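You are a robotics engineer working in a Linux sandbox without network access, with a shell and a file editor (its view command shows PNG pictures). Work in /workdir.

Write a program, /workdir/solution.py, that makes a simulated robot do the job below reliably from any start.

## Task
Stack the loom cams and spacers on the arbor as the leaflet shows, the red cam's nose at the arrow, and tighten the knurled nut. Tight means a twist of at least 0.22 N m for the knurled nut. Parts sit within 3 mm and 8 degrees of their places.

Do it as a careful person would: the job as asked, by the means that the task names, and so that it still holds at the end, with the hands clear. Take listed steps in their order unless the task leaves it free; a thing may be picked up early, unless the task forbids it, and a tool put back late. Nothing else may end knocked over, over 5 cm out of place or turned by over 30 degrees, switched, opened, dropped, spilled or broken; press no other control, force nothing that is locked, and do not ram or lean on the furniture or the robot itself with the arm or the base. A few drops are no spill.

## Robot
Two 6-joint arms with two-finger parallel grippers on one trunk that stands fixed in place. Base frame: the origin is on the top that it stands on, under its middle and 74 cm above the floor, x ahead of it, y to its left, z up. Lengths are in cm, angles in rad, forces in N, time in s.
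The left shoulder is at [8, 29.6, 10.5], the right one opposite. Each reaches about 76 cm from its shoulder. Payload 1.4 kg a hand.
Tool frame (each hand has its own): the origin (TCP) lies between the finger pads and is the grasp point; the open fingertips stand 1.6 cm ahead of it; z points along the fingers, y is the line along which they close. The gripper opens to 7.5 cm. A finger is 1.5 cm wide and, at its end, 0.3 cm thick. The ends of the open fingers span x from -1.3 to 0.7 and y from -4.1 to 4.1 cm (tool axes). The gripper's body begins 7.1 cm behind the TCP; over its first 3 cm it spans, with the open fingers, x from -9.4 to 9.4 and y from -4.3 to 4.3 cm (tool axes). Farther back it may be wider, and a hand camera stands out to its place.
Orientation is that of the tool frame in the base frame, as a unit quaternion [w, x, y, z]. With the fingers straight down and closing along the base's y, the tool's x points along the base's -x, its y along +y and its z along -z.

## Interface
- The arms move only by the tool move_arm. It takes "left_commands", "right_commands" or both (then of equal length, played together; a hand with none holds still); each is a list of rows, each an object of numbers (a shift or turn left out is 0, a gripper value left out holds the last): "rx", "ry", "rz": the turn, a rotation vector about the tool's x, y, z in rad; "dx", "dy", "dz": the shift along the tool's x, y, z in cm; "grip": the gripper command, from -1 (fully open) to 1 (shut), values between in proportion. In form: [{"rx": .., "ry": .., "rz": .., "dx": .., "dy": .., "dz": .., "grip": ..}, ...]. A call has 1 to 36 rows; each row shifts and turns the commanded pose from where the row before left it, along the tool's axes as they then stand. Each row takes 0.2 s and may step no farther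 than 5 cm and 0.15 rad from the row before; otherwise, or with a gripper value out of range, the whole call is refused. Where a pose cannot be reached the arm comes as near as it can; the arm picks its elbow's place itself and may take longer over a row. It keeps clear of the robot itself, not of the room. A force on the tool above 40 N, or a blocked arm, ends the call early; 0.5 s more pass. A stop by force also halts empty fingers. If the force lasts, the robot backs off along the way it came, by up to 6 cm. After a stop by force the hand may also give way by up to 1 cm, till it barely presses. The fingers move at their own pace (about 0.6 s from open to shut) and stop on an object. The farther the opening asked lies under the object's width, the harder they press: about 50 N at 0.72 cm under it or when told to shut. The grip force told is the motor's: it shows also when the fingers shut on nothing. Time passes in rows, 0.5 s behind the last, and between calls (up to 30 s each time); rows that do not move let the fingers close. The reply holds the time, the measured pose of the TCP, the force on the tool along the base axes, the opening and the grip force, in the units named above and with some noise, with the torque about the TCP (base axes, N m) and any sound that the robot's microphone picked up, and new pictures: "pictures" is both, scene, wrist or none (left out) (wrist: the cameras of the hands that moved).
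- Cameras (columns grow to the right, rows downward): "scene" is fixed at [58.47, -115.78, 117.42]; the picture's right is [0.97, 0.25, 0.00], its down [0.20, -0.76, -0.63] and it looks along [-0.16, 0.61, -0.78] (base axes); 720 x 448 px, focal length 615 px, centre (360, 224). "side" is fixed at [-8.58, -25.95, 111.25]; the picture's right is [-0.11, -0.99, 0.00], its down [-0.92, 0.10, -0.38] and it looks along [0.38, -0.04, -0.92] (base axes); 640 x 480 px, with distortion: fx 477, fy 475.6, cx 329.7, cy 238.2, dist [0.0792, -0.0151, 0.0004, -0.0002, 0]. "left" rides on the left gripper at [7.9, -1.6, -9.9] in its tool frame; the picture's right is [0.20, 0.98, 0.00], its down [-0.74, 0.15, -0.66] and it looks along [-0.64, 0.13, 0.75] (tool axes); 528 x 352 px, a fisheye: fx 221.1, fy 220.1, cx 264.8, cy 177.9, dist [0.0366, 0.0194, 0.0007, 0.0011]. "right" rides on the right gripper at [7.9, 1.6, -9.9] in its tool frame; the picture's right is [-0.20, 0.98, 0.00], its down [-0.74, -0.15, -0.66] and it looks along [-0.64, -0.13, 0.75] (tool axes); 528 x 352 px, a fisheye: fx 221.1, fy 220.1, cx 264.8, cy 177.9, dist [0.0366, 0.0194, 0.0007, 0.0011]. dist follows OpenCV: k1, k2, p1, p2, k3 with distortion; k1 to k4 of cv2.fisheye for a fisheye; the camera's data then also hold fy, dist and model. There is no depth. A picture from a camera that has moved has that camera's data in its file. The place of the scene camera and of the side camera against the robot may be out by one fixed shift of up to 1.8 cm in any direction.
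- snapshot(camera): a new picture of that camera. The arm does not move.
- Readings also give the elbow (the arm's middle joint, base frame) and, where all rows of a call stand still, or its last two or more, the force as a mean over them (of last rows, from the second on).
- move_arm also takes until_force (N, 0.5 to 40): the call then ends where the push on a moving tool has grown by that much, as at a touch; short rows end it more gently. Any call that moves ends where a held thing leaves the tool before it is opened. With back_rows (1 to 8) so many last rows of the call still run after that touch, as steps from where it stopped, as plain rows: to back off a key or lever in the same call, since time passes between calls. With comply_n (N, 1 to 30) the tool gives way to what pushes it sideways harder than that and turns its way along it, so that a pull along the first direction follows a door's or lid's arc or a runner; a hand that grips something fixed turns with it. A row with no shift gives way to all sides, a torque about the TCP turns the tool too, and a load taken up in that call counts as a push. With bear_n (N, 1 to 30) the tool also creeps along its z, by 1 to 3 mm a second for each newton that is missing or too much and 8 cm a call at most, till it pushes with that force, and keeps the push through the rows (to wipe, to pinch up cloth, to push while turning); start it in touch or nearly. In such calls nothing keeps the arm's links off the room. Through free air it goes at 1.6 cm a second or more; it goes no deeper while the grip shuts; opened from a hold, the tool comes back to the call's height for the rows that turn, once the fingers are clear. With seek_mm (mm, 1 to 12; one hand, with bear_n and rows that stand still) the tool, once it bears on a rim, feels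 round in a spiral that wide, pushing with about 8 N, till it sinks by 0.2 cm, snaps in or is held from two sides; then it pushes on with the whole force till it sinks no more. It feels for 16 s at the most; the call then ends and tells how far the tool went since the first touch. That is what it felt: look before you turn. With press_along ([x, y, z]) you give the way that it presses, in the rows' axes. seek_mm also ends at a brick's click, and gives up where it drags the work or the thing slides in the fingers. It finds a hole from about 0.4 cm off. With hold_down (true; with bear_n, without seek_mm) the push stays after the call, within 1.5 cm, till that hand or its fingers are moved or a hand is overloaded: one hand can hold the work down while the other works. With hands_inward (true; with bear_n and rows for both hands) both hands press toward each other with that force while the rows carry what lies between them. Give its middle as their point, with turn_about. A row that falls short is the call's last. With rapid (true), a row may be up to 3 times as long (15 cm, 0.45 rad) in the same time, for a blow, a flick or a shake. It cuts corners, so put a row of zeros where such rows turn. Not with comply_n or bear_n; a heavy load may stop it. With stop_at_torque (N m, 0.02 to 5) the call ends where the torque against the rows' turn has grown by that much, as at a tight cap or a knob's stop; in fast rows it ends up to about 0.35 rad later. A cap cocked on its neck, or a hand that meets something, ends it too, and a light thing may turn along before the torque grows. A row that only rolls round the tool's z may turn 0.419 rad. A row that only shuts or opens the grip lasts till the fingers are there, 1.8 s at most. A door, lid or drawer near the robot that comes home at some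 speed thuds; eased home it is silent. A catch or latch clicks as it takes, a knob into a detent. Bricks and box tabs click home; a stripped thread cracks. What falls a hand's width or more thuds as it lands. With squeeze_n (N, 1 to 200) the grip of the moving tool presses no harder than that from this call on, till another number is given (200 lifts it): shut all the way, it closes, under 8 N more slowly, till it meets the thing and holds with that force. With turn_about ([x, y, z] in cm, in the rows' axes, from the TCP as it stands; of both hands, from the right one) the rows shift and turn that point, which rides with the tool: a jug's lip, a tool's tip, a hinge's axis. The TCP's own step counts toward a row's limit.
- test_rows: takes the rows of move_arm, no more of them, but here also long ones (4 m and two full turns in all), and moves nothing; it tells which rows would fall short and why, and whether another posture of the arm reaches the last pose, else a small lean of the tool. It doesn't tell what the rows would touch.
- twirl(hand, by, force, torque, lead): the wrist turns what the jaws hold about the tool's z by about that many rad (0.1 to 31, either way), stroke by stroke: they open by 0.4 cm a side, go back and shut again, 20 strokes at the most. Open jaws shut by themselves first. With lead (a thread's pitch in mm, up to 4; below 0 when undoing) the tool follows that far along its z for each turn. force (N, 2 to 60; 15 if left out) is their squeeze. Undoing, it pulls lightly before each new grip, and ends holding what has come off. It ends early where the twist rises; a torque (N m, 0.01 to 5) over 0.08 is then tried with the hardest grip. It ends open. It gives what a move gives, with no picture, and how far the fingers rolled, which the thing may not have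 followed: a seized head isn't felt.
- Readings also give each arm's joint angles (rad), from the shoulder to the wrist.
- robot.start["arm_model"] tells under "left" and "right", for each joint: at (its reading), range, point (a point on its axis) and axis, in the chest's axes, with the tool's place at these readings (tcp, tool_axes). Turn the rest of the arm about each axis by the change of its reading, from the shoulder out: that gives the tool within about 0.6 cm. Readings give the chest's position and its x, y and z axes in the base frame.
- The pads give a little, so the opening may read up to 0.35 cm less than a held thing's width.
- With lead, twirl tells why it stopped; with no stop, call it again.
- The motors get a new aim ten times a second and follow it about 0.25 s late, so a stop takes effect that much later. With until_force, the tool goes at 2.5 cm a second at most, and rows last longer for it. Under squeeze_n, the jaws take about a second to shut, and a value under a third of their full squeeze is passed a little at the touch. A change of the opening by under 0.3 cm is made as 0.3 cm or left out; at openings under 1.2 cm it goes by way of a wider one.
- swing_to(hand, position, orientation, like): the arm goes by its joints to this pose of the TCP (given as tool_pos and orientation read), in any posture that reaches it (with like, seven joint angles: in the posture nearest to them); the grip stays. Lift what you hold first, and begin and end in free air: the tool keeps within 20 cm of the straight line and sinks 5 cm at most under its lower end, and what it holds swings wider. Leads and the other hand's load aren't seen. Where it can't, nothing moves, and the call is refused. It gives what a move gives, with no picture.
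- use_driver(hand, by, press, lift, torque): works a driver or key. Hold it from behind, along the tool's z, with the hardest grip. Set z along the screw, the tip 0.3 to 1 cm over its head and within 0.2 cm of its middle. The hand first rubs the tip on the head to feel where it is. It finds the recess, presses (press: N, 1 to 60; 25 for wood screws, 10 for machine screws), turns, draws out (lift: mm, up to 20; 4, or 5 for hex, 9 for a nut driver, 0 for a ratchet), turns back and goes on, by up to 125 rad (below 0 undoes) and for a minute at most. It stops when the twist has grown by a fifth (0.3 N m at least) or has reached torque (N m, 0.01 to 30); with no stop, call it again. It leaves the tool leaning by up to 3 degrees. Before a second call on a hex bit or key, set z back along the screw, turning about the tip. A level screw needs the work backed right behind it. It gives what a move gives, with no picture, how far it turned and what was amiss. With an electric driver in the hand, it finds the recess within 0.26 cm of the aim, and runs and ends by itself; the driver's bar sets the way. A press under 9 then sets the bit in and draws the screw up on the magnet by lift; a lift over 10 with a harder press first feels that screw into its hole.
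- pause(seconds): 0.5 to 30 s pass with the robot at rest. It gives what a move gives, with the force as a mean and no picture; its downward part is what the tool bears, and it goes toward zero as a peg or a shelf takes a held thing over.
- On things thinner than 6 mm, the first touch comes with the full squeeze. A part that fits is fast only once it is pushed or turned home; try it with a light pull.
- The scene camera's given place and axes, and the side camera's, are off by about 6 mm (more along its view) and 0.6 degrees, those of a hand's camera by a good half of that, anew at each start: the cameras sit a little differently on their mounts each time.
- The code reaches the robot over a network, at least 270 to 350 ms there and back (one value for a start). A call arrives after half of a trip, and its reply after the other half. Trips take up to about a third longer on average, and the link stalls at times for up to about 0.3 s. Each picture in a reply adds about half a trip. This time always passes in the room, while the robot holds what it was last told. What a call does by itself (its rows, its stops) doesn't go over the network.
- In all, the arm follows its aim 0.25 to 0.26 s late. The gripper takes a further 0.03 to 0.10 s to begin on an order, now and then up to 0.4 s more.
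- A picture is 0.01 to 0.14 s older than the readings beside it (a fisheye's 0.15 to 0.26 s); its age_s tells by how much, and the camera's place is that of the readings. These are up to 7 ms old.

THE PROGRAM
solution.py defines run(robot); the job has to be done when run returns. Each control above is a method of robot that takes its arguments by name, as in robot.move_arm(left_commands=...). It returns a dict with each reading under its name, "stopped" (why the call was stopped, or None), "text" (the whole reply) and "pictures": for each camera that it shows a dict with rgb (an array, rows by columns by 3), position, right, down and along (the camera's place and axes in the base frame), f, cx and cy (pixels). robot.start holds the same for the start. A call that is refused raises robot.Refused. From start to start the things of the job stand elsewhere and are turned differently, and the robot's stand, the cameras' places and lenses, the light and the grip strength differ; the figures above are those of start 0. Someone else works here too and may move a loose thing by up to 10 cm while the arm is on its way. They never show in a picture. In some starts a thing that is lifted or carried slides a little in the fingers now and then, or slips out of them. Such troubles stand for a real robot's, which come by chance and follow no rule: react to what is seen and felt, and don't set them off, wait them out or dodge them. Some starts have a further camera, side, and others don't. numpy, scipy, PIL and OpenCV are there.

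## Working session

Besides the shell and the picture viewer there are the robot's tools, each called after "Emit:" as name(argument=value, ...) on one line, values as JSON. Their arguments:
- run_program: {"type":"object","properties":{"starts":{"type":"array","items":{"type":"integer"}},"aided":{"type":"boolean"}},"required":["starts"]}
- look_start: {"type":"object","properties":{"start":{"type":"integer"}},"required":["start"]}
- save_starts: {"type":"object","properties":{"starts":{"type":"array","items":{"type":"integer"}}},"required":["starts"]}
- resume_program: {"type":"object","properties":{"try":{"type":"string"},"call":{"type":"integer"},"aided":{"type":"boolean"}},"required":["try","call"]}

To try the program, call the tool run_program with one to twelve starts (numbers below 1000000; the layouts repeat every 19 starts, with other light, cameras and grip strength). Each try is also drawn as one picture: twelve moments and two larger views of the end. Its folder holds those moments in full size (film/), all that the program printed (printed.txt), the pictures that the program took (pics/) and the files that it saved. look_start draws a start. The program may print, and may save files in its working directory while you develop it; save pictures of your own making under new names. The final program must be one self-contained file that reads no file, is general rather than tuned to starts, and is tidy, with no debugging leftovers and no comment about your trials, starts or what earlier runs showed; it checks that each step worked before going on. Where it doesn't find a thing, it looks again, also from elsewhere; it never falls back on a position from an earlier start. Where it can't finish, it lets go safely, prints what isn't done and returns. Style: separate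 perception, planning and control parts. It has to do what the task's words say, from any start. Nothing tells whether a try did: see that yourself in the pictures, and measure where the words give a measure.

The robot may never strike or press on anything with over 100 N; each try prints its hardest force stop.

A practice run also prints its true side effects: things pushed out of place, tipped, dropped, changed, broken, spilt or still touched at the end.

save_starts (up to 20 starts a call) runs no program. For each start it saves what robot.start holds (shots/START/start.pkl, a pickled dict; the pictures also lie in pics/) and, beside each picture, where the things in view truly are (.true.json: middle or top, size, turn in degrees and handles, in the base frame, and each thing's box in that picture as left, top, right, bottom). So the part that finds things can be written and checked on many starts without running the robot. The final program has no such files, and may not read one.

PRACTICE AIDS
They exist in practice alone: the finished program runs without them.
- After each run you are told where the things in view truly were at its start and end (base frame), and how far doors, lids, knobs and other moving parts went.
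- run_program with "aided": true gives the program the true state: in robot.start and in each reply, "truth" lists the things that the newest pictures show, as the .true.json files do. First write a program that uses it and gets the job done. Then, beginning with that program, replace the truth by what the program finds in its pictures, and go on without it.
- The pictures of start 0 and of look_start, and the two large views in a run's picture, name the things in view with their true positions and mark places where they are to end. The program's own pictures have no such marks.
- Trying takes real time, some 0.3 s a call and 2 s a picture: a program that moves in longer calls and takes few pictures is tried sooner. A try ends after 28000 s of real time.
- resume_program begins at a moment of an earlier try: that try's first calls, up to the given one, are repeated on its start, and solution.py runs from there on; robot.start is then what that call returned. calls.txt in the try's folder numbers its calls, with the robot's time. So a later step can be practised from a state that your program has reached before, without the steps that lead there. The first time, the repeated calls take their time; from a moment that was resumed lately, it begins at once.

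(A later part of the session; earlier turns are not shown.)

```bash
cd /workdir && sed -n 900,1320p solution.py
```

```text
        slopes = np.zeros((6, len(self.covariance)))
        slopes[[0, 1, 5], [0, 1, 2]] = 1
        slopes[:, self.states(model)] = twist_between(np.eye(4), seeming).T / 1e-4
        return slopes

    def update(self, model, angles, view):
        """Learns from a picture taken at these angles; tells whether it showed the plate."""
        world, slopes = self.world, self.slopes(model, angles)
        if length(view.eye - world.plate[:3, 3]) > 55:
            return False
        doubt = slopes @ self.covariance @ slopes.T
        spread = np.sqrt(doubt[0, 0] + doubt[1, 1])
        fit = fit_outline(view.behind(world.arbor(0.25)[2:]), PLATE_OUTLINE, world.plate, doubt,
                          (0.3 + 1.5 * min(spread, 0.7)) * view.pixels_per_cm(world.plate[:3, 3]))
        if fit.in_sight > 0.2 and fit.support < 0.75:
            fit = find_plate(view) or fit
        if fit.in_sight < 0.2 or fit.support < 0.5:
            return False
        view = view.behind(World(fit.pose, stack=world.stack).arbor(0.25)[2:])
        fit = fit_outline(view, PLATE_OUTLINE + ARBOR_OUTLINE, world.plate, doubt, 4, fit.pose)
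        if fit.support < 0.7:
            return False
        gain = self.covariance @ slopes.T @ np.linalg.inv(doubt)
        change = gain @ twist_between(np.eye(4), inverse(world.plate) @ fit.pose)
        self.covariance -= gain @ (doubt - fit.covariance) @ gain.T
        world.move(world.plate @ flat_pose(*change[:3]) @ inverse(world.plate))
        for each in self.models:
            each.errors += change[self.states(each)].reshape(4, 6)
        return True


def part_solid(kind, pose, inset=0.0):
    return Solid(transform(pose, prism(rim(kind, inset, inset)[::2], kind.height - 2 * inset)))


@dataclass
class World:
    """What is known of the bench."""
    plate: np.ndarray = None
    leaflet: np.ndarray = None
    leaflet_trust: float = 0.0  # the best match of its print, and 1 more if that view was anchored on the plate
    parts: list = field(default_factory=list)
    stack: list = field(default_factory=list)
    fallen: set = field(default_factory=set)  # the kinds of which a part may no longer lie flat and upright

    TABLE = Solid(prism(rectangle(-150, 150, -150, 150, -50), 50))
    MAST = [Solid(prism(arc(5.3, centre=(0.5, 0), pieces=16), 4.6)),
            Solid(prism(arc(3.9, centre=(0.3, 0), pieces=12), 10)),
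            Solid(rod((0.5, 0, 10), (-15.5, 0, 55), 2.6)), Solid(rod((-15.5, 0, 55), (-15.5, 0, 90), 2.6))]

    def move(self, correction):
        self.plate = correction @ self.plate
        self.leaflet = None if self.leaflet is None else correction @ self.leaflet
        for part in self.parts:
            part.pose = correction @ part.pose

    def note(self, found, view):
        """Takes in the parts that a view showed, and forgets those that a hand's camera should have shown."""
        def in_plain_sight(part):
            ray = view.eye - part.pose[:3, 3]
            return (view.on_hand and length(ray) < min(CLOSE_RANGE, 1.7 * ray[2])
                    and view.sees(transform(part.pose, arc(1.5, part.kind.height, pieces=6))).all())

        self.parts = [part for part in self.parts if not in_plain_sight(part)]
        for new in found:
            rivals = [old for old in self.parts
                      if old.overlaps(new) or old.kind.name == new.kind.name and gap(old.pose, new.pose) < 3.2]
            if all(new.trust > old.trust for old in rivals):
                self.parts = [old for old in self.parts if old not in rivals] + [new]

    def likeliest(self, kind, near=None):
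        """The part of this kind to go for; with near, only one that was clearly seen there from close by."""
        parts = [part for part in self.parts if part.kind.name == kind.name]
        if near is not None:
            parts = [part for part in parts if part.seen_closely and part.certainty > SURE and gap(part.pose, near) < 5]
        return max(parts, key=lambda part: min(part.certainty, 0.5) - gap(part.pose, self.plate) / 500, default=None)

    def leaflet_solid(self, margin=0.0):
        """The leaflet, or all the room in which it may stand as long as it is not found."""
        width, depth = np.add(LEAFLET_HALF, margin)
        ridge = rectangle(-width, width, LEAFLET_HEIGHT * np.tan(LEAFLET_LEAN) - depth, depth, LEAFLET_HEIGHT)
        wedge = np.vstack([rectangle(-width, width, -depth, depth), ridge])
        places = [self.leaflet] if self.leaflet is not None else [self.plate @ flat_pose(x, 26) for x in (-16, 16)]
        return Solid(np.vstack([transform(place, wedge) for place in places]))

    def obstacles(self, without=None):
        """All that stands on the table, with the wall and the room over the benches to either side."""
        if self.plate is None:
            return list(self.MAST)
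        x, y = PLATE_HALF
        boxes = (prism(rectangle(-x, x, -y, y), PLATE_TOP + 0.2), prism(rectangle(-150, 150, 44, 60), 40),
                 prism(rectangle(-150, -70, -34, 48), 27), prism(rectangle(70, 150, -34, 48), 27))
        leaflet = self.leaflet_solid(margin=5.0 if 0 < self.leaflet_trust < 1 else 0.0)
        fixed = [Solid(transform(self.plate, box)) for box in boxes] + [leaflet] + self.arbor()
        loose = [part for part in self.parts if part is not without and part.certainty > SURE]
        return self.MAST + fixed + [part_solid(part.kind, part.pose) for part in loose]

    def arbor(self, inset=0.0):
        """Flange, hub, shank, stud and what is stacked on them, each made smaller all round by the inset."""
        if self.plate is None:
            return []
        half = SHANK_HALF - inset
        pieces = (prism(arc(2.7, PLATE_TOP, pieces=12), 0.6), prism(arc(1.7, 2, pieces=12), HUB_TOP - 2),
                  prism(rectangle(-half, half, -half, half, HUB_TOP), SHANK_TOP - HUB_TOP - 2 * inset),
                  prism(arc(0.5 - inset, SHANK_TOP - 1, pieces=8), STUD_TOP - SHANK_TOP + 1 - 2 * inset))
        return ([Solid(transform(self.plate, corners)) for corners in pieces]
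                + [part_solid(kind, self.place(step), inset / 2) for step, kind in enumerate(self.stack)])

    def place(self, step, z=None):
        """The pose of a step's part on the arbor: seated, or with its underside at the given height."""
        seat = HUB_TOP + sum(kind.height for kind, _ in STEPS[:step])
        return self.plate @ flat_pose(0, 0, STEPS[step][1], seat if z is None else z)

    def resting_height(self, points):
        """The height of what a part would lie on there; NaN off the bench, under the leaflet and at the arbor."""
        x, y, _ = np.moveaxis(transform(inverse(self.plate), points), -1, 0)
        barred = (abs(x) > 62) | (y < -33) | (y > 45) | (np.hypot(x, y) < 3.5)
        if self.leaflet is not None:
            barred |= (abs(transform(inverse(self.leaflet), points)[..., :2]) < LEAFLET_HALF).all(-1)
        return np.where(barred, np.nan, PLATE_TOP * ((abs(x) < PLATE_HALF[0]) & (abs(y) < PLATE_HALF[1])))


LEEWAY = 0.045  # what a joint keeps in hand for its play
SAFE_HEIGHT = 22  # at which a hand passes over the arbor
JOINT_SWEEP = np.array([40, 35, 30, 22, 18, 12])  # about how far the hand moves for a rad of each joint


def hand_down(yaw, pitch):
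    """Fingers down with the camera behind the bearing yaw, then pitched: above zero the camera rises."""
    return turn(2, yaw) @ np.diag([-1.0, 1, -1]) @ turn(1, pitch)


def leaned(model, poses, tool_in_pose, most):
    """Angles for the tool at poses @ tool_in_pose, and by how much each pose has to lean for the wrist to get there."""
    leans = np.linspace(0, most, 9)
    sideways = np.cross(poses[..., :3, 3] - model.nominal.base, (0, 0, 1))
    turns = np.multiply.outer(leans, sideways / length(sideways)[..., None])
    angles = model.angles(displaced(poses, np.concatenate([0 * turns, turns], -1)) @ tool_in_pose)
    leeway = model.nominal.leeway(angles)
    best = np.minimum(leeway, LEEWAY).argmax(0)
    return np.take_along_axis(angles, best[None, ..., None], 0)[0], leans[best]


def part_spheres(kind, in_tool):
    """Spheres round a held part, in the tool's frame."""
    radius = kind.height / 2 + 0.1
    centres = rim(kind, kind.height / 2, radius - 0.1)[::4]
    return np.c_[transform(in_tool, centres), np.full(len(centres), radius)]


def plan_path(model, start, goal, spheres, obstacles, rng, margin=2.0):
    """Corners of a path in joint space that keeps the margin, save near ends that are closer than that themselves."""
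    end_rooms = model.clearance(np.array([start, goal]), spheres, obstacles)
    if not end_rooms[1] > 0:
        raise Trouble(f"there is no room for the {model.hand} arm where it should go")

    def clear(angles):
        needed = [room - 0.15 + 0.15 * np.maximum(length((angles - end) * JOINT_SWEEP) - grace, 0)
                  for room, end in zip(end_rooms, (start, goal))]
        return model.clearance(angles, spheres, obstacles) > np.minimum(np.minimum(*needed), margin)

    def joined(a, b):
        return clear(np.linspace(a, b, 2 + int(length((b - a) * JOINT_SWEEP) / 1.0))).all()

    grace = 0  # how far from an end the path may stay as close to things as it is there
    if joined(start, goal):
        return np.array([start, goal])
    exits = [shifted(model.tool(end), step) for end in (start, goal) for step in rng.normal(0, 3, (25, 3)) + 4 * UP]
    exits = leaned(model, np.array(exits), np.eye(4), 25 * DEG)[0]
    for scatter, grace in ((0.25, 0), (0.45, 0), (0.8, 0), (0.3, 8), (0.6, 16)):
        share = rng.uniform(-0.1, 1.1, (600, 1)).clip(0, 1)
        nodes = start + share * (goal - start) + scatter * rng.normal(0, (0.7, 1, 1, 1, 0.3, 1), (600, 6))
        nodes = np.vstack([exits, nodes])
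        nodes = nodes[model.nominal.leeway(nodes) > LEEWAY]
        corners = route_through(np.vstack([start, goal, nodes[clear(nodes)][:300]]), joined)
        if corners:
            return straightened(corners, joined)
    raise Trouble(f"there is no free way for the {model.hand} arm")


def route_through(nodes, joined):
    """The nodes that lead from the first to the second one, or None.  Short legs are tried first."""
    costs, tested = (length((nodes[:, None] - nodes) * JOINT_SWEEP) + 6) ** 3, set()
    for _ in range(400):
        before, route = dijkstra(costs, indices=1, return_predecessors=True)[1], [0]
        if before[0] < 0:
            break
        while route[-1] != 1:
            route.append(before[route[-1]])
        for a, b in zip(route, route[1:]):
            if (a, b) not in tested and not joined(nodes[a], nodes[b]):
                costs[a, b] = costs[b, a] = np.inf
                break
            tested.add((a, b))
        else:
            return list(nodes[route])
    return None


def straightened(corners, joined):
    """The path without the corners that it can cut."""
    kept = [corners[0]]
    for corner, following in zip(corners[1:], corners[2:]):
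        if not joined(kept[-1], following):
            kept.append(corner)
    return np.array([*kept, corners[-1]])


def plan_look(model, now, target, distance, directions, spheres, obstacles, rng):
    """A cost and angles at which a hand's camera sees the target from about one of the directions, or None."""
    count = 1500
    rotations = hand_down(rng.uniform(-np.pi, np.pi, count), rng.uniform(-50, 25, count) * DEG)
    aside, stretch = rng.uniform(12, 26, count) * DEG, rng.uniform(1, 1.5, count)
    sight = np.c_[-np.sin(aside), np.full(count, 0.1 * model.nominal.side), np.cos(aside)]
    in_tool = model.mount[:3, 3] + sight * (distance * stretch)[:, None]
    tools = make_pose(rotations, target - np.einsum("nij,nj->ni", rotations, in_tool))
    angles, eyes = model.angles(tools), (tools @ model.mount)[:, :3, 3]
    slant = np.arccos(np.clip(np.inner(eyes - target, directions).max(1) / length(eyes - target), -1, 1))
    costs = 4 * slant ** 2 + 2 * (stretch - 1) + length((angles - now) * JOINT_SWEEP) / 60 + model.setback_costs(angles)
    usable = np.flatnonzero(model.nominal.leeway(angles) > 2 * LEEWAY)
    usable = usable[model.clearance(angles[usable], spheres, obstacles) > 2.5]
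    spots = target + arc(2.0, pieces=6)
    for i in usable[np.argsort(costs[usable])]:
        if not any(solid.hides(eyes[i], spots, 0).any() for solid in obstacles if solid.distance(spots).min() > 0):
            return costs[i], angles[i]
    return None


def drawn_in(model, azimuths, radius=25, pitch=-25 * DEG):
    """Angles at which the hand stands near the arm's foot, well above the table."""
    positions = model.nominal.base * (1, 1, 0) + radius * bearing(azimuths) + SAFE_HEIGHT * UP
    return model.nominal.angles(make_pose(hand_down(azimuths, pitch), positions))


def plan_rest(model, now, spheres, obstacles, plate):
    """Angles at which an arm stands drawn in and turned away from the plate."""
    azimuths = np.arange(-100, 101, 10) * DEG
    angles = drawn_in(model, azimuths)
    costs = abs(azimuths - now[0]) - np.minimum(gap(model.tool(angles), plate), 45) / 3
    return angles[(costs - 5 * model.clearance(angles, spheres, obstacles)).argmin()]


@dataclass
class Grasp:
    """A way to take a part: the arm, the tool's pose in the part's frame, and how far the fingers open."""
    model: ArmModel
    pose: np.ndarray
    opening: float


class GraspPlanner:
    """Chooses how to take a step's part so that it can go on the arbor, if need be by way of another spot."""
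    PITCHES = np.array([0, 12, -12, 24, -24, -33, -42]) * DEG
    READY = 4.5  # how far above a grasp the fingers begin their descent
    TIP_ROOM = 0.15  # how far the fingertips stay above a part's underside
    DETOUR = 4.0  # the cost of setting a part down and taking it anew

    def __init__(self, world, step, obstacles, rng):
        """obstacles lists, for each arm's model, all that is in its way but the table and the part itself."""
        self.world, self.step, self.kind, self.obstacles, self.rng = world, step, STEPS[step][0], obstacles, rng
        yaws = np.add.outer((0, 180), (0, -16, 16)).ravel() if self.kind.is_cam else np.arange(0, 360, 15)
        self.yaws, self.pitches = (grid.ravel() for grid in np.meshgrid(yaws * DEG, self.PITCHES))
        rotations = hand_down(self.yaws, self.pitches)
        lowest = (rotations @ np.array([(0.7, 0, FINGERTIP), (-0.6, 0, FINGERTIP - 0.2)]).T)[:, 2].min(1)
        pads = rotations @ (0.05, 0, 0.85)
        self.poses = make_pose(rotations, np.c_[-pads[:, :2], self.TIP_ROOM - lowest])
        self.arbor_costs = {model: self.costs_at_arbor(model, self.poses) for model in obstacles}
        if not self.kind.is_cam:
            self.arbor_costs = {model: np.repeat(costs.reshape(-1, len(yaws)).min(1), len(yaws))
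                                for model, costs in self.arbor_costs.items()}

    @staticmethod
    def posture_costs(model, angles):
        """Fine work is hard near a joint's end and with the elbow nearly straight."""
        leeway = model.nominal.leeway(angles)
        costs = np.clip(1 - leeway / 0.25, 0, 1) ** 2 + (np.clip(60 * DEG - angles[:, 2], 0, 1) / (20 * DEG)) ** 2
        return np.where(leeway > LEEWAY - 0.01, costs + model.setback_costs(angles), np.inf)

    def room(self, model, angles, opening, wanted):
        room = np.zeros(len(angles))
        room[wanted] = model.clearance(angles[wanted], model.hand_spheres(opening), self.obstacles[model])
        return room

    def costs_at_arbor(self, model, poses):
        """The cost of putting the part on the arbor with the tool at each of these poses in its frame."""
        world, pitches = self.world, np.arcsin(poses[:, 2, 0])
        costs = (pitches / np.where(pitches < 0, 12 * DEG, 20 * DEG)) ** 2
        if self.kind is NUT:
            costs[abs(pitches) > 5 * DEG] = np.inf
        for z in (STUD_TOP + 2, STUD_TOP + 0.4, SHANK_TOP):
            places = np.tile(world.place(self.step, z), (len(poses), 1, 1))
            angles, leans = leaned(model, places, poses, lean_allowed(z))
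            costs += (leans / lean_allowed(z)) ** 2 + self.posture_costs(model, angles) / 3
        angles = model.angles(world.place(self.step) @ poses)
        costs += self.posture_costs(model, angles) / 3
        return costs + 0.7 * (self.room(model, angles, FULL_OPENING, np.isfinite(costs)) < 0.1)

    def costs_on_table(self, model, tools, wanted=True):
        """For each wanted pose of the tool, the cost of taking or leaving the part with it, and the opening to use."""
        width = 2 * self.kind.radius
        low, high = model.angles(tools), model.angles(raised(tools, self.READY))
        costs = (np.arcsin(tools[:, 2, 0]) / (22 * DEG)) ** 2
        costs += self.posture_costs(model, low) + self.posture_costs(model, high) / 2
        wanted = wanted & np.isfinite(costs)
        rooms = [np.minimum(self.room(model, low, opening, wanted), self.room(model, high, opening, wanted) - 0.4)
                 for opening in (width + 2, width + 1)]
        wide, narrow = (np.where(room > 0.15, 3 * np.clip(1 - room / 1.8, 0, 1) ** 2, np.inf) for room in rooms)
        return costs + np.minimum(wide, narrow + 0.8), width + np.where(wide < narrow + 0.8, 2, 1)

    def direct(self, part_pose):
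        """The cost of the best grasp that takes the part from this pose to the arbor, and that grasp."""
        options = []
        for model, at_arbor in self.arbor_costs.items():
            costs, openings = self.costs_on_table(model, part_pose @ self.poses, np.isfinite(at_arbor))
            i = (costs + at_arbor).argmin()
            options.append((costs[i] + at_arbor[i], Grasp(model, self.poses[i], openings[i])))
        return cheapest(options)

    def free_spots(self, count=120):
        """Poses in which the part would lie free on the bench, not far from the arbor."""
        spots = self.world.plate @ make_pose(turn(2, self.rng.uniform(-np.pi, np.pi, 8 * count)),
                                             self.rng.uniform((-32, -26, 0), (32, 20, 0), (8 * count, 3)))
        outlines = transform(spots, rim(self.kind, 0.5))
        room = np.min([solid.distance(outlines).min(1) for solids in self.obstacles.values() for solid in solids], 0)
        return spots[room > 2.5][:count]

    def choose(self, part):
        """A grasp (None if there is none), and the pose in which to set the part down on the way, if it has to be."""
        if part.stands:
            return None, None
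        upset = part.askew or part.kind is UPTURNED_NUT
        cost, grasp, spot = self.plan_righting(part) if upset else self.plan_taking(part.pose)
        return grasp if np.isfinite(cost) else None, spot

    def plan_taking(self, part_pose):
        least, grasp = self.direct(part_pose)
        by_way_of = None
        if least > self.DETOUR + 1:
            taking = {model: self.costs_on_table(model, part_pose @ self.poses) for model in self.obstacles}
            for spot in self.free_spots():
                onward = self.DETOUR + self.direct(spot)[0] + gap(spot, part_pose) / 60
                for model, (costs, openings) in taking.items():
                    if onward + costs.min() < least:
                        leaving = self.costs_on_table(model, spot @ self.poses, np.isfinite(costs))[0]
                        costs = costs + leaving / 2 + onward
                        i = costs.argmin()
                        if costs[i] < least:
                            least, grasp, by_way_of = costs[i], Grasp(model, self.poses[i], openings[i]), spot
        return least, grasp, by_way_of

    def plan_righting(self, part):
        """A cost, a grasp, and the pose in which that grasp is to leave the part.

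        A leaning part is gripped across its lean and laid flat; an upturned one is gripped steeply and stood on edge.
        """
        tools, options = part.pose @ self.poses, []
        wanted = abs(tools[:, 2, 1]) < 6 * DEG if part.askew else self.pitches == self.PITCHES.min()
        for model in self.obstacles:
            costs, openings = self.costs_on_table(model, tools, wanted)
            i = (costs + (self.pitches / (30 * DEG)) ** 2).argmin()
            on_edge = make_pose(turn(1, 82 * DEG), (0, 0, self.kind.radius)) @ flat_pose(0, 0, -self.yaws[i])
            cost, spot = self.plan_set_down(model, self.poses[i], part.pose, np.eye(4) if part.askew else on_edge)
            options.append((costs[i] + cost, Grasp(model, self.poses[i], openings[i]), spot))
        return cheapest(options)

    def plan_set_down(self, model, hold, near, attitude=np.eye(4)):
        """A cost and a free place for the part in this attitude, when the tool holds it at this pose in its frame."""
        spots = self.free_spots(240) @ attitude
        costs = self.costs_on_table(model, spots @ hold)[0] + gap(spots, near) / 30
        return costs.min(), spots[costs.argmin()]

    def topplings(self, part):
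        """Pushes that tip over a part that stands on its edge, the nut so that it lands upright if that is known."""
        high_up = part.middle + 0.4 * self.kind.radius * UP
        for sign in (1,) if part.kind is UPTURNED_NUT else (1, -1):
            forward = sign * part.pose[:3, 2] * (1, 1, 0)
            yield 0.0, high_up - 2.9 * forward, [5.5 * forward]

    def slides(self, part):
        """Pushes that slide a part clear of what it leans on or lies close to.

        The fingertips drag it by its bore, but they do not fit the nut's, so that is pushed from behind.
        """
        solids = sum(self.obstacles.values(), [])
        mouth = transform(part.pose, (0, 0, self.kind.height))
        lift = self.kind.radius * np.sin(tilt_of(part.pose))
        flat = flat_pose(*mouth[:2], yaw_of(part.pose), mouth[2] - lift - self.kind.height)
        for distance, forward in itertools.product((4, 7), bearing(np.arange(0, 360, 20) * DEG)):
            outlines = transform(flat, rim(self.kind, 0.5)) + np.linspace(0, distance * forward, 8)[:, None]
            rooms = np.min([solid.distance(outlines).min(1) for solid in solids], 0)
            if rooms.min() > min(rooms[0], 0.5) - 0.05:
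                tools = shifted(flat, distance * forward) @ self.poses
                taking = min(self.costs_on_table(model, tools)[0].min() for model in self.obstacles)
                cost, down = taking + distance / 3 - 3 * np.minimum(rooms, 3).mean(), -(1.4 + lift) * UP
                if self.kind is NUT:
                    yield cost, part.middle - 3 * forward, [(distance + 0.6) * forward]
                else:
                    yield cost, mouth + 0.6 * UP, [down, down + distance * forward]

    def plan_shove(self, part):
        """For a part that cannot be gripped as it lies: where the shut fingers begin, and their way from there."""
        options = []
        for cost, tips, way in self.topplings(part) if part.stands else self.slides(part):
            tools = flat_pose(*tips[:2], yaw_of(part.pose), tips[2] - self.TIP_ROOM) @ self.poses
            for model in self.obstacles:
                costs = cost + (self.pitches / (15 * DEG)) ** 2
                for offset in ((0, 0, self.READY), (0, 0, 0), way[-1] + (0, 0, 0.6)):
                    angles = model.angles(shifted(tools, offset))
                    costs = costs + self.posture_costs(model, angles)
                    costs = costs + np.where(self.room(model, angles, 0, np.isfinite(costs)) > 0.3, 0, np.inf)
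                options.append((costs.min(), Grasp(model, inverse(part.pose) @ tools[costs.argmin()], 0), way))
        if not any(np.isfinite(option[0]) for option in options):
            raise Trouble(f"no hand can get at the {self.kind.name} where it lies")
        return cheapest(options)[1:]


def cheapest(options):
    return min(options, key=lambda option: option[0])


def lean_allowed(z):
```

```bash
cd /workdir && sed -n 1320,1720p solution.py
```

```text
def lean_allowed(z):
    """How far a part may lean with its underside at this height on or over the arbor."""
    return np.interp(z, (SHANK_TOP, STUD_TOP + 0.4, STUD_TOP + 2), (2 * DEG, 10 * DEG, 22 * DEG))


# ======================================================================================================================
# CONTROL
# ======================================================================================================================

class Arm:
    """Drives one soft arm.

    Friction holds each joint anywhere within some play about its command.  The rows take up that play whenever a
    joint turns back, and what error is left is read and made good by further calls.
    """
    STEP_KEYS = ("dx", "dy", "dz", "rx", "ry", "rz")
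    MOST_STRAIN = 5.5  # a tool that stays farther than this from its command is held back by something
    BERTH = 2.5  # the robot stops an arm that comes about this near to the other one

    def __init__(self, robot, hand):
        self.robot, self.hand, self.model = robot, hand, ArmModel(robot.start, hand)
        self.play = np.array([0.006, 0.017, 0.013, 0.010, 0.012, 0.012])
        self.slack = np.zeros(6)  # where in its play each joint's command stands, from -1 to 1
        self.load = None  # the held Part, with its pose in the tool's frame
        self.rest = None  # the angles at which it is out of the way
        self.sightings = 0  # how many of its camera's pictures have served its calibration
        self.read(robot.start)
        self.aim, self.command = self.angles, self.reading

    def read(self, reply):
        self.angles = self.model.nominal.from_readings(reply[f"{self.hand}_joint angles"])
        self.opening, self.squeeze = reply[f"{self.hand}_gripper_width"], reply[f"{self.hand}_gripper_force"]
        self.reading, self.torque = read_pose(reply, self.hand), reply[f"{self.hand}_ft_torque"][2]
        return reply

    @property
    def tool(self):
        return self.model.tool(self.angles)

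    @property
    def parked(self):
        return self.rest is None or abs(self.angles - self.rest).max() < 0.1

    def spheres(self):
        held = [part_spheres(self.load.kind, self.load.pose)] if self.load else []
        return np.vstack([self.model.hand_spheres(self.opening)] + held)

    def solids(self):
        return self.model.solids(self.angles, self.opening)

    def room_taken(self):
        return [solid.grown(self.BERTH) for solid in self.solids()]

    def room_taken_at_rest(self):
        """With a cm to spare, as it does not come to rest exactly."""
        return [solid.grown(self.BERTH + 1) for solid in self.model.solids(self.rest, FULL_OPENING)]

    def load_solids(self):
        return [part_solid(self.load.kind, self.tool @ self.load.pose)] if self.load else []

    def send(self, rows):
        """Plays rows, and keeps track of the pose that they leave the robot commanded to."""
        try:
            reply = self.read(self.robot.move_arm(**{f"{self.hand}_commands": rows}))
        except self.robot.Refused as refusal:
            raise Trouble(f"the {self.hand} arm refused to move: {refusal}") from refusal
        for row in rows:
            self.command = self.command @ displaced(np.eye(4), [row.get(key, 0) for key in self.STEP_KEYS])
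        if reply["stopped"] or "out of reach" in reply["text"] and "grip" not in rows[0]:
            self.aim, self.slack, self.command = self.angles, np.zeros(6), self.reading
            self.model.setbacks += [] if reply["stopped"] else [self.angles]
            raise Trouble(f"the {self.hand} arm stopped short: {reply['stopped'] or 'out of reach'}")

    def rows_through(self, poses):
        steps = twist_between(np.eye(4), inverse(poses[:-1]) @ poses[1:])
        return [dict(zip(self.STEP_KEYS, map(float, step))) for step in steps]

    def rows(self, path):
        """The rows that lead from the aim through a path of angles, and the slack at their end."""
        slack, commands = self.slack, [self.aim + self.play * self.slack]
        for before, angles in zip([self.aim, *path], path):
            slack = np.clip(slack + (angles - before) / 0.001, -1, 1)
            command = angles + self.play * slack
            step = twist_between(*self.model.nominal.tool([commands[-1], command]))
            count = 1 + int(max(length(step[:3]) / 4.5, length(step[3:]) / 0.14))
            commands += list(np.linspace(commands[-1], command, count + 1)[1:])
        return self.rows_through(self.model.nominal.tool(commands)), slack

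    def follow(self, path):
        """Plays a path of angles, one a row, and waits for the arm to come to rest."""
        rows, slack = self.rows([*path, path[-1]])
        for first in range(0, len(rows), 36):
            self.send(rows[first:first + 36])
        self.aim, self.slack = path[-1], slack
        strain = twist_between(self.command, self.reading)
        if length(strain[:3]) > self.MOST_STRAIN:
            self.send(self.rows_through(displaced(self.command, np.outer(np.linspace(0, 0.85, 8), strain))))
            self.aim, self.slack = self.angles, np.zeros(6)
            raise Trouble(f"the {self.hand} arm is held back by something")

    def swing(self, corners, pace=2.6):
        """The path from the aim by way of corners in joint space, easing into and out of each leg."""
        legs = []
        for a, b in zip([self.aim, *corners], corners):
            at_full_pace = max(length((b - a) * JOINT_SWEEP) / pace, abs(b - a).sum() / 0.09)
            count = 1 + int(at_full_pace + 1.5 * min(1, abs(b - a).max() / 0.1))
            ramp = np.minimum(np.minimum(np.arange(count), np.arange(count)[::-1]) + 1, 2.5).cumsum()
            legs.append(a + np.outer(ramp / ramp[-1], b - a))
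        return np.vstack(legs)

    def line(self, tool, pace=0.6):
        """The path from the aim straight to a pose of the tool."""
        self.within_reach(self.model.angles(tool))
        start = self.model.tool(self.aim)
        twist = twist_between(start, tool)
        count = 1 + int(max(length(twist[:3]) / pace, length(twist[3:]) / 0.06))
        return self.within_reach(self.model.angles(displaced(start, np.outer(np.arange(1, count + 1) / count, twist))))

    def within_reach(self, angles):
        if np.isnan(angles).any() or self.model.nominal.leeway(angles).min() < -0.03:
            raise Trouble(f"the {self.hand} arm cannot reach where it should")
        low, high = self.model.nominal.limits
        return np.clip(angles, low + 0.03, high - 0.03)

    def reach(self, tool, tolerance=0.15, calls=4, pace=0.6):
        """Goes straight to a pose in free air, and corrects till the readings agree with it."""
        goal = self.within_reach(self.model.angles(tool))
        for _ in range(calls):
            miss = twist_between(self.tool, self.model.tool(goal))
            if length(miss[:3]) < tolerance and length(miss[3:]) < tolerance / 6:
                return
            self.aim, before, slack = self.angles, self.angles, self.slack
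            self.follow(self.line(self.model.tool(goal), pace))
            self.learn_play(goal - before, self.angles - before, self.slack - slack)

    def push(self, tool, pace=0.3):
        """Goes straight towards a pose where something may be in the way; returns by how much it stays above it."""
        self.follow(self.line(tool, pace))
        return self.tool[2, 3] - self.model.tool(self.aim)[2, 3]

    def learn_play(self, asked, made, slack_change):
        moved, turned_back = made * np.sign(asked) > 0.001, (abs(slack_change) > 1.5) & (abs(asked) < 0.08)
        self.play = np.clip(self.play + 0.15 * turned_back * np.sign(asked) * (asked - made), 0.002, 0.03)
        self.slack = self.slack * np.where(~moved & (abs(asked) > 0.002), 0.75, 1)

    def set_opening(self, opening):
        self.send([{"grip": float(np.clip(1 - 2 * opening / FULL_OPENING, -1, 1))}, {"dx": 0.0}])

    def holds(self, kind):
        return -0.45 < self.opening - 2 * kind.radius < 0.3 and self.squeeze > 8


@contextmanager
def carrying_on(occasion):
    """Reports a trouble that need not stop the work."""
    try:
        yield
    except Trouble as trouble:
        print(f"{occasion}: {trouble}.")


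class Cell:
    """The two arms, the cameras and what they have shown of the bench."""

    def __init__(self, robot):
        self.robot, self.world, self.rng = robot, World(), np.random.default_rng(0)
        self.arms = [Arm(robot, hand) for hand in HANDS]
        self.calibration = Calibration(self.world, [arm.model for arm in self.arms])
        self.fixed_poses = {name: View.told_pose(picture) for name, picture in robot.start["pictures"].items()
                            if name not in HANDS}

    def arm(self, hand):
        return self.arms[HANDS.index(hand)]

    def other(self, arm):
        return self.arms[arm is self.arms[0]]

    def obstacles(self, arm):
        return [self.world.TABLE] + self.world.obstacles() + self.other(arm).room_taken()

    def travel(self, arm, goal):
        """Moves an arm round all obstacles, with the other one out of the way."""
        if goal is not arm.rest:
            self.park(self.other(arm))
        corners = plan_path(arm.model, arm.angles, goal, arm.spheres(), self.obstacles(arm), self.rng)
        arm.aim = arm.angles
        arm.follow(arm.swing(corners[1:]))

    def park(self, arm):
        if not arm.parked:
            self.travel(arm, arm.rest)

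    def view(self, camera, picture=None):
        picture = picture or self.robot.snapshot(camera=camera)["pictures"][camera]
        occluders = self.world.MAST + [solid for arm in self.arms for solid in arm.solids()]
        if camera not in HANDS:
            return View(picture, self.fixed_poses[camera], occluders, (25, 0))
        arm = self.arm(camera)
        return View(picture, arm.tool @ arm.model.mount, occluders, arm.tool[:3, 3])

    def look(self, arm):
        """A new view of a hand's camera, and whether it showed the plate and so served the calibration."""
        self.calibration.forget(arm.model, arm.angles)
        view = self.view(arm.hand)
        plate_seen = self.calibration.update(arm.model, arm.angles, view.behind(arm.load_solids()))
        if plate_seen:
            view, arm.sightings = self.view(arm.hand, view.lens), arm.sightings + 1
        anchored = plate_seen or arm.sightings >= 3
        if self.world.leaflet_trust < 0.65 + anchored:
            self.note_leaflet(view, anchored)
        return view, plate_seen

    def look_at(self, target, distance, arms, roll=None, directions=(UP,)):
        """Brings the best placed of these arms to where its camera has a good view of the target."""
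        plans = []
        for arm in arms:
            now = arm.angles if roll is None else np.r_[arm.angles[:5], roll]
            obstacles = [self.world.TABLE] + self.world.obstacles() + self.other(arm).room_taken_at_rest()
            plan = plan_look(arm.model, now, target, distance, directions, arm.spheres(), obstacles, self.rng)
            if plan:
                plans.append((plan[0] + length(target - arm.model.nominal.base) / 10, plan[1], arm))
        if not plans:
            return None
        _, angles, arm = cheapest(plans)
        self.travel(arm, angles)
        return arm

    def note_parts(self, view, sought=None):
        world = self.world
        view = view.behind(world.arbor()[2:] + ([world.leaflet_solid()] if world.leaflet is not None else []))
        centre, half_size = (view.eye, CLOSE_RANGE - 4) if view.on_hand else (world.plate[:3, 3], 62)
        fallen = sought if sought in world.fallen else None
        world.note(find_parts(view, centre, half_size, world.resting_height, fallen), view)

    def overview(self):
        """Looks at the whole bench with the fixed cameras, with both arms out of the way."""
        for arm in self.arms:
            self.park(arm)
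        views = [self.view(camera) for camera in self.fixed_poses]
        for camera, view in zip(self.fixed_poses, views):
            fit = fit_outline(view, PLATE_OUTLINE, self.world.plate, doubts(1.5, 1.5, 1e-3, 1e-4, 1e-4, 0.03), 12)
            anchored = fit.support > 0.5 and fit.in_sight > 0.3
            if anchored:
                view.pose = self.fixed_poses[camera] = shifted(view.pose, (self.world.plate - fit.pose)[:3, 3])
            self.note_leaflet(view, anchored)
        for view in views:
            self.note_parts(view)

    def note_leaflet(self, view, anchored):
        """Notes where the leaflet stands.  A view that is not anchored on the plate may be out by some cm."""
        pose, match = find_leaflet(view, self.world.plate @ flat_pose(0, 31), (22, 10, 16 * DEG))
        if match > 0.5 and match + anchored > self.world.leaflet_trust:
            self.world.leaflet, self.world.leaflet_trust = pose, match + anchored

    def note_bench(self, pictures):
        """Notes the plate and the leaflet, if the cameras' pictures show them; missing pictures are taken."""
        views = [self.view(camera, pictures.get(camera)) for camera in (*self.fixed_poses, *HANDS)]
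        fits = [fit for fit in map(find_plate, views) if fit and fit.support > 0.55 and fit.in_sight > 0.25]
        if fits:
            pose = max(fits, key=lambda fit: fit.support * fit.in_sight ** 0.5).pose
            self.world.plate = flat_pose(*pose[:2, 3], yaw_of(pose))
            for view in views[:len(self.fixed_poses)]:
                self.note_leaflet(view, anchored=False)

    def find_bench(self):
        """Finds the plate; while it is hidden, the hands look about, drawn in and keeping between the shoulders."""
        self.note_bench(self.robot.start["pictures"])
        for inward, arm in itertools.product(np.array([30, 60, 15, 45]) * DEG, self.arms):
            if self.world.plate is None:
                with carrying_on("On looking for the plate"):
                    lifted = raised(arm.tool, max(SAFE_HEIGHT - arm.tool[2, 3], 0))
                    arm.reach(arm.model.tool(leaned(arm.model, lifted, np.eye(4), 40 * DEG)[0]), 0.5)
                    self.travel(arm, drawn_in(arm.model, -inward * arm.model.nominal.side, 22, -17 * DEG))
                self.note_bench({})
        if self.world.plate is None:
            raise Trouble("no camera shows the base plate")

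    def calibrate_camera(self, arm):
        """Learns from the open fingers how the hand's camera sits on its mount."""
        view = self.view(arm.hand, self.robot.start["pictures"][arm.hand])
        view.occluders = []
        fit = fit_outline(view, FINGER_OUTLINE, arm.tool, doubts(0.3, 0.3, 0.3, 0.006, 0.006, 0.006), 12)
        if fit.support > 0.4:
            arm.model.mount = inverse(fit.pose) @ view.pose

    def calibrate_arm(self, arm):
        """Looks at the plate from several postures."""
        for roll in (0, -2.5, 2.5, 0):
            with carrying_on("On looking at the plate"):
                if self.look_at(self.world.plate[:3, 3] + (*self.rng.normal(0, 3, 2), 4), 24, [arm], roll):
                    self.look(arm)

    def choose_rests(self):
        for arm in self.arms:
            near = arm.angles if arm.rest is None else arm.rest
            arm.rest = plan_rest(arm.model, near, arm.spheres(), self.world.obstacles(), self.world.plate)

    def prepare(self):
        """Finds the bench's fixtures and calibrates the hands' cameras and the arms."""
        for arm in self.arms:
            self.calibrate_camera(arm)
        self.find_bench()
        self.choose_rests()
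        for arm in sorted(self.arms, key=lambda arm: -length(self.world.plate[:3, 3] - arm.model.nominal.base)):
            self.calibrate_arm(arm)
        if not any(arm.sightings for arm in self.arms):
            raise Trouble("the hands' cameras do not show the base plate")
        self.choose_rests()  # the leaflet's place is known better by now

    def find(self, kind):
        """A part of this kind that a hand's camera has just seen from close by."""
        world = self.world
        places = [world.plate[:3, 3]] + [transform(world.plate, (x, y, 0)) for x in (0, 18, -18, 36, -36, 52, -52)
                                         for y in (14, -4, -22)]
        for place in (None, None, *places, None, None):
            for _ in range(4):
                part = world.likeliest(kind)
                if part is None:
                    break
                world.parts.remove(part)
                arm = self.look_at(part.middle, 17, self.arms, directions=part.best_seen_from())
                if arm:
                    self.note_parts(self.look(arm)[0], kind)
                    seen = world.likeliest(kind, near=part.pose)
                    if seen:
                        return seen
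            if place is None:
                self.overview()
            elif arm := self.look_at(place, 24, self.arms):
                self.note_parts(self.look(arm)[0], kind)
        raise NotFound(f"no {kind.name} is to be found")


class Handler:
    """The skills with which a hand takes a part, carries it and puts it on the arbor."""

    def __init__(self, cell):
        self.cell, self.world = cell, cell.world
        self.taken_as = None  # the held part's pose in the tool's frame when it was gripped or last slid

    def sight(self, arm, part):
        """Measures anew a part that lies under the hand, unless it stands on edge or the fingers hide it."""
        world, kind = self.world, part.kind
        view = self.cell.look(arm)[0].behind(world.arbor()[2:])
        if part.stands or view.sees(transform(part.pose, rim(kind, kind.height))).mean() < 0.3:
            return
        z = np.nan_to_num(world.resting_height(part.pose[:3, 3]), nan=PLATE_TOP)
        guess = part.pose if part.askew else flat_pose(*part.pose[:2, 3], yaw_of(part.pose), z)
        doubt = doubt_of(kind, 0.5, 0.4, 0.1 if part.askew else 0.015, 0.1)
        fit = best_fit(view, kind, [guess], doubt)
        if fit.support < 0.65:  # the other arm may have measured it, and the two can be some cm apart
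            nearby = [other.pose for other in find_parts(view, guess[:3, 3], 9, world.resting_height)
                      if other.kind.name == kind.name and other.certainty > SURE and gap(other.pose, guess) < 4.5]
            fit = best_fit(view, kind, [guess] + [shifted(guess, (pose - guess)[:3, 3]) for pose in nearby], doubt)
        if kind is NUT and is_upturned(view, fit):
            raise Trouble("the nut lies upside down")
        if fit.support < 0.5:
            self.cell.note_parts(view, kind)
            raise Trouble(f"the {kind.name} is not where it was seen")
        part.pose = make_pose(part.pose[:3, :3] if part.askew else turn(2, yaw_of(fit.pose)), fit.pose[:3, 3])

    def approach(self, part, grasp, stages):
        """Steers the fingers by the hand's camera through stages: heights above the grasp, each with its tolerance."""
        arm = self.cell.arm(grasp.model.hand)
        arm.set_opening(grasp.opening)
        self.cell.travel(arm, arm.model.angles(raised(part.pose @ grasp.pose, GraspPlanner.READY)))
        self.sight(arm, part)
        for height, tolerance in stages:
            for tries_left in (4, 3, 2, 1, 0):
                arm.reach(raised(part.pose @ grasp.pose, height), tolerance, 1 if height == 0 else 3)
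                self.sight(arm, part)
                miss = twist_between(arm.tool, raised(part.pose @ grasp.pose, height))[:3]
                if length(miss) < (1.3 * tolerance if tries_left > 2 else 0.4 * part.kind.height):
                    break
            else:
                raise Trouble(f"the {arm.hand} hand does not get to the {part.kind.name}")
        return arm

    def shove(self, part, start, way):
        """Slides a part along the table or tips it over, with the shut fingertips."""
        arm = self.approach(part, start, [(0.1, 0.12)])
        for offset in way:
            arm.push(shifted(part.pose @ start.pose, offset))
        part.pose = flat_pose(*arm.tool[:2, 3], yaw_of(part.pose))
        self.rise(arm)

    def grip(self, arm, part):
        """Shuts the fingers on a part that lies between them."""
        arm.set_opening(0)
        if not arm.holds(part.kind):
            raise Trouble(f"the fingers closed to {arm.opening} cm, which does not fit the {part.kind.name}")
        in_tool = inverse(arm.tool) @ part.pose
        self.taken_as = shifted(in_tool, (0, -in_tool[1, 3], 0))
        arm.load = Part(part.kind, self.taken_as)

    def take(self, part, grasp):
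        """Grips a part on the table and lifts it."""
        arm = self.approach(part, grasp, [(part.kind.height + 0.6, 0.3), (0, 0.2)])
        self.grip(arm, part)
        self.world.parts.remove(part)
        arm.reach(raised(arm.tool, GraspPlanner.READY), 0.6, 1)
```

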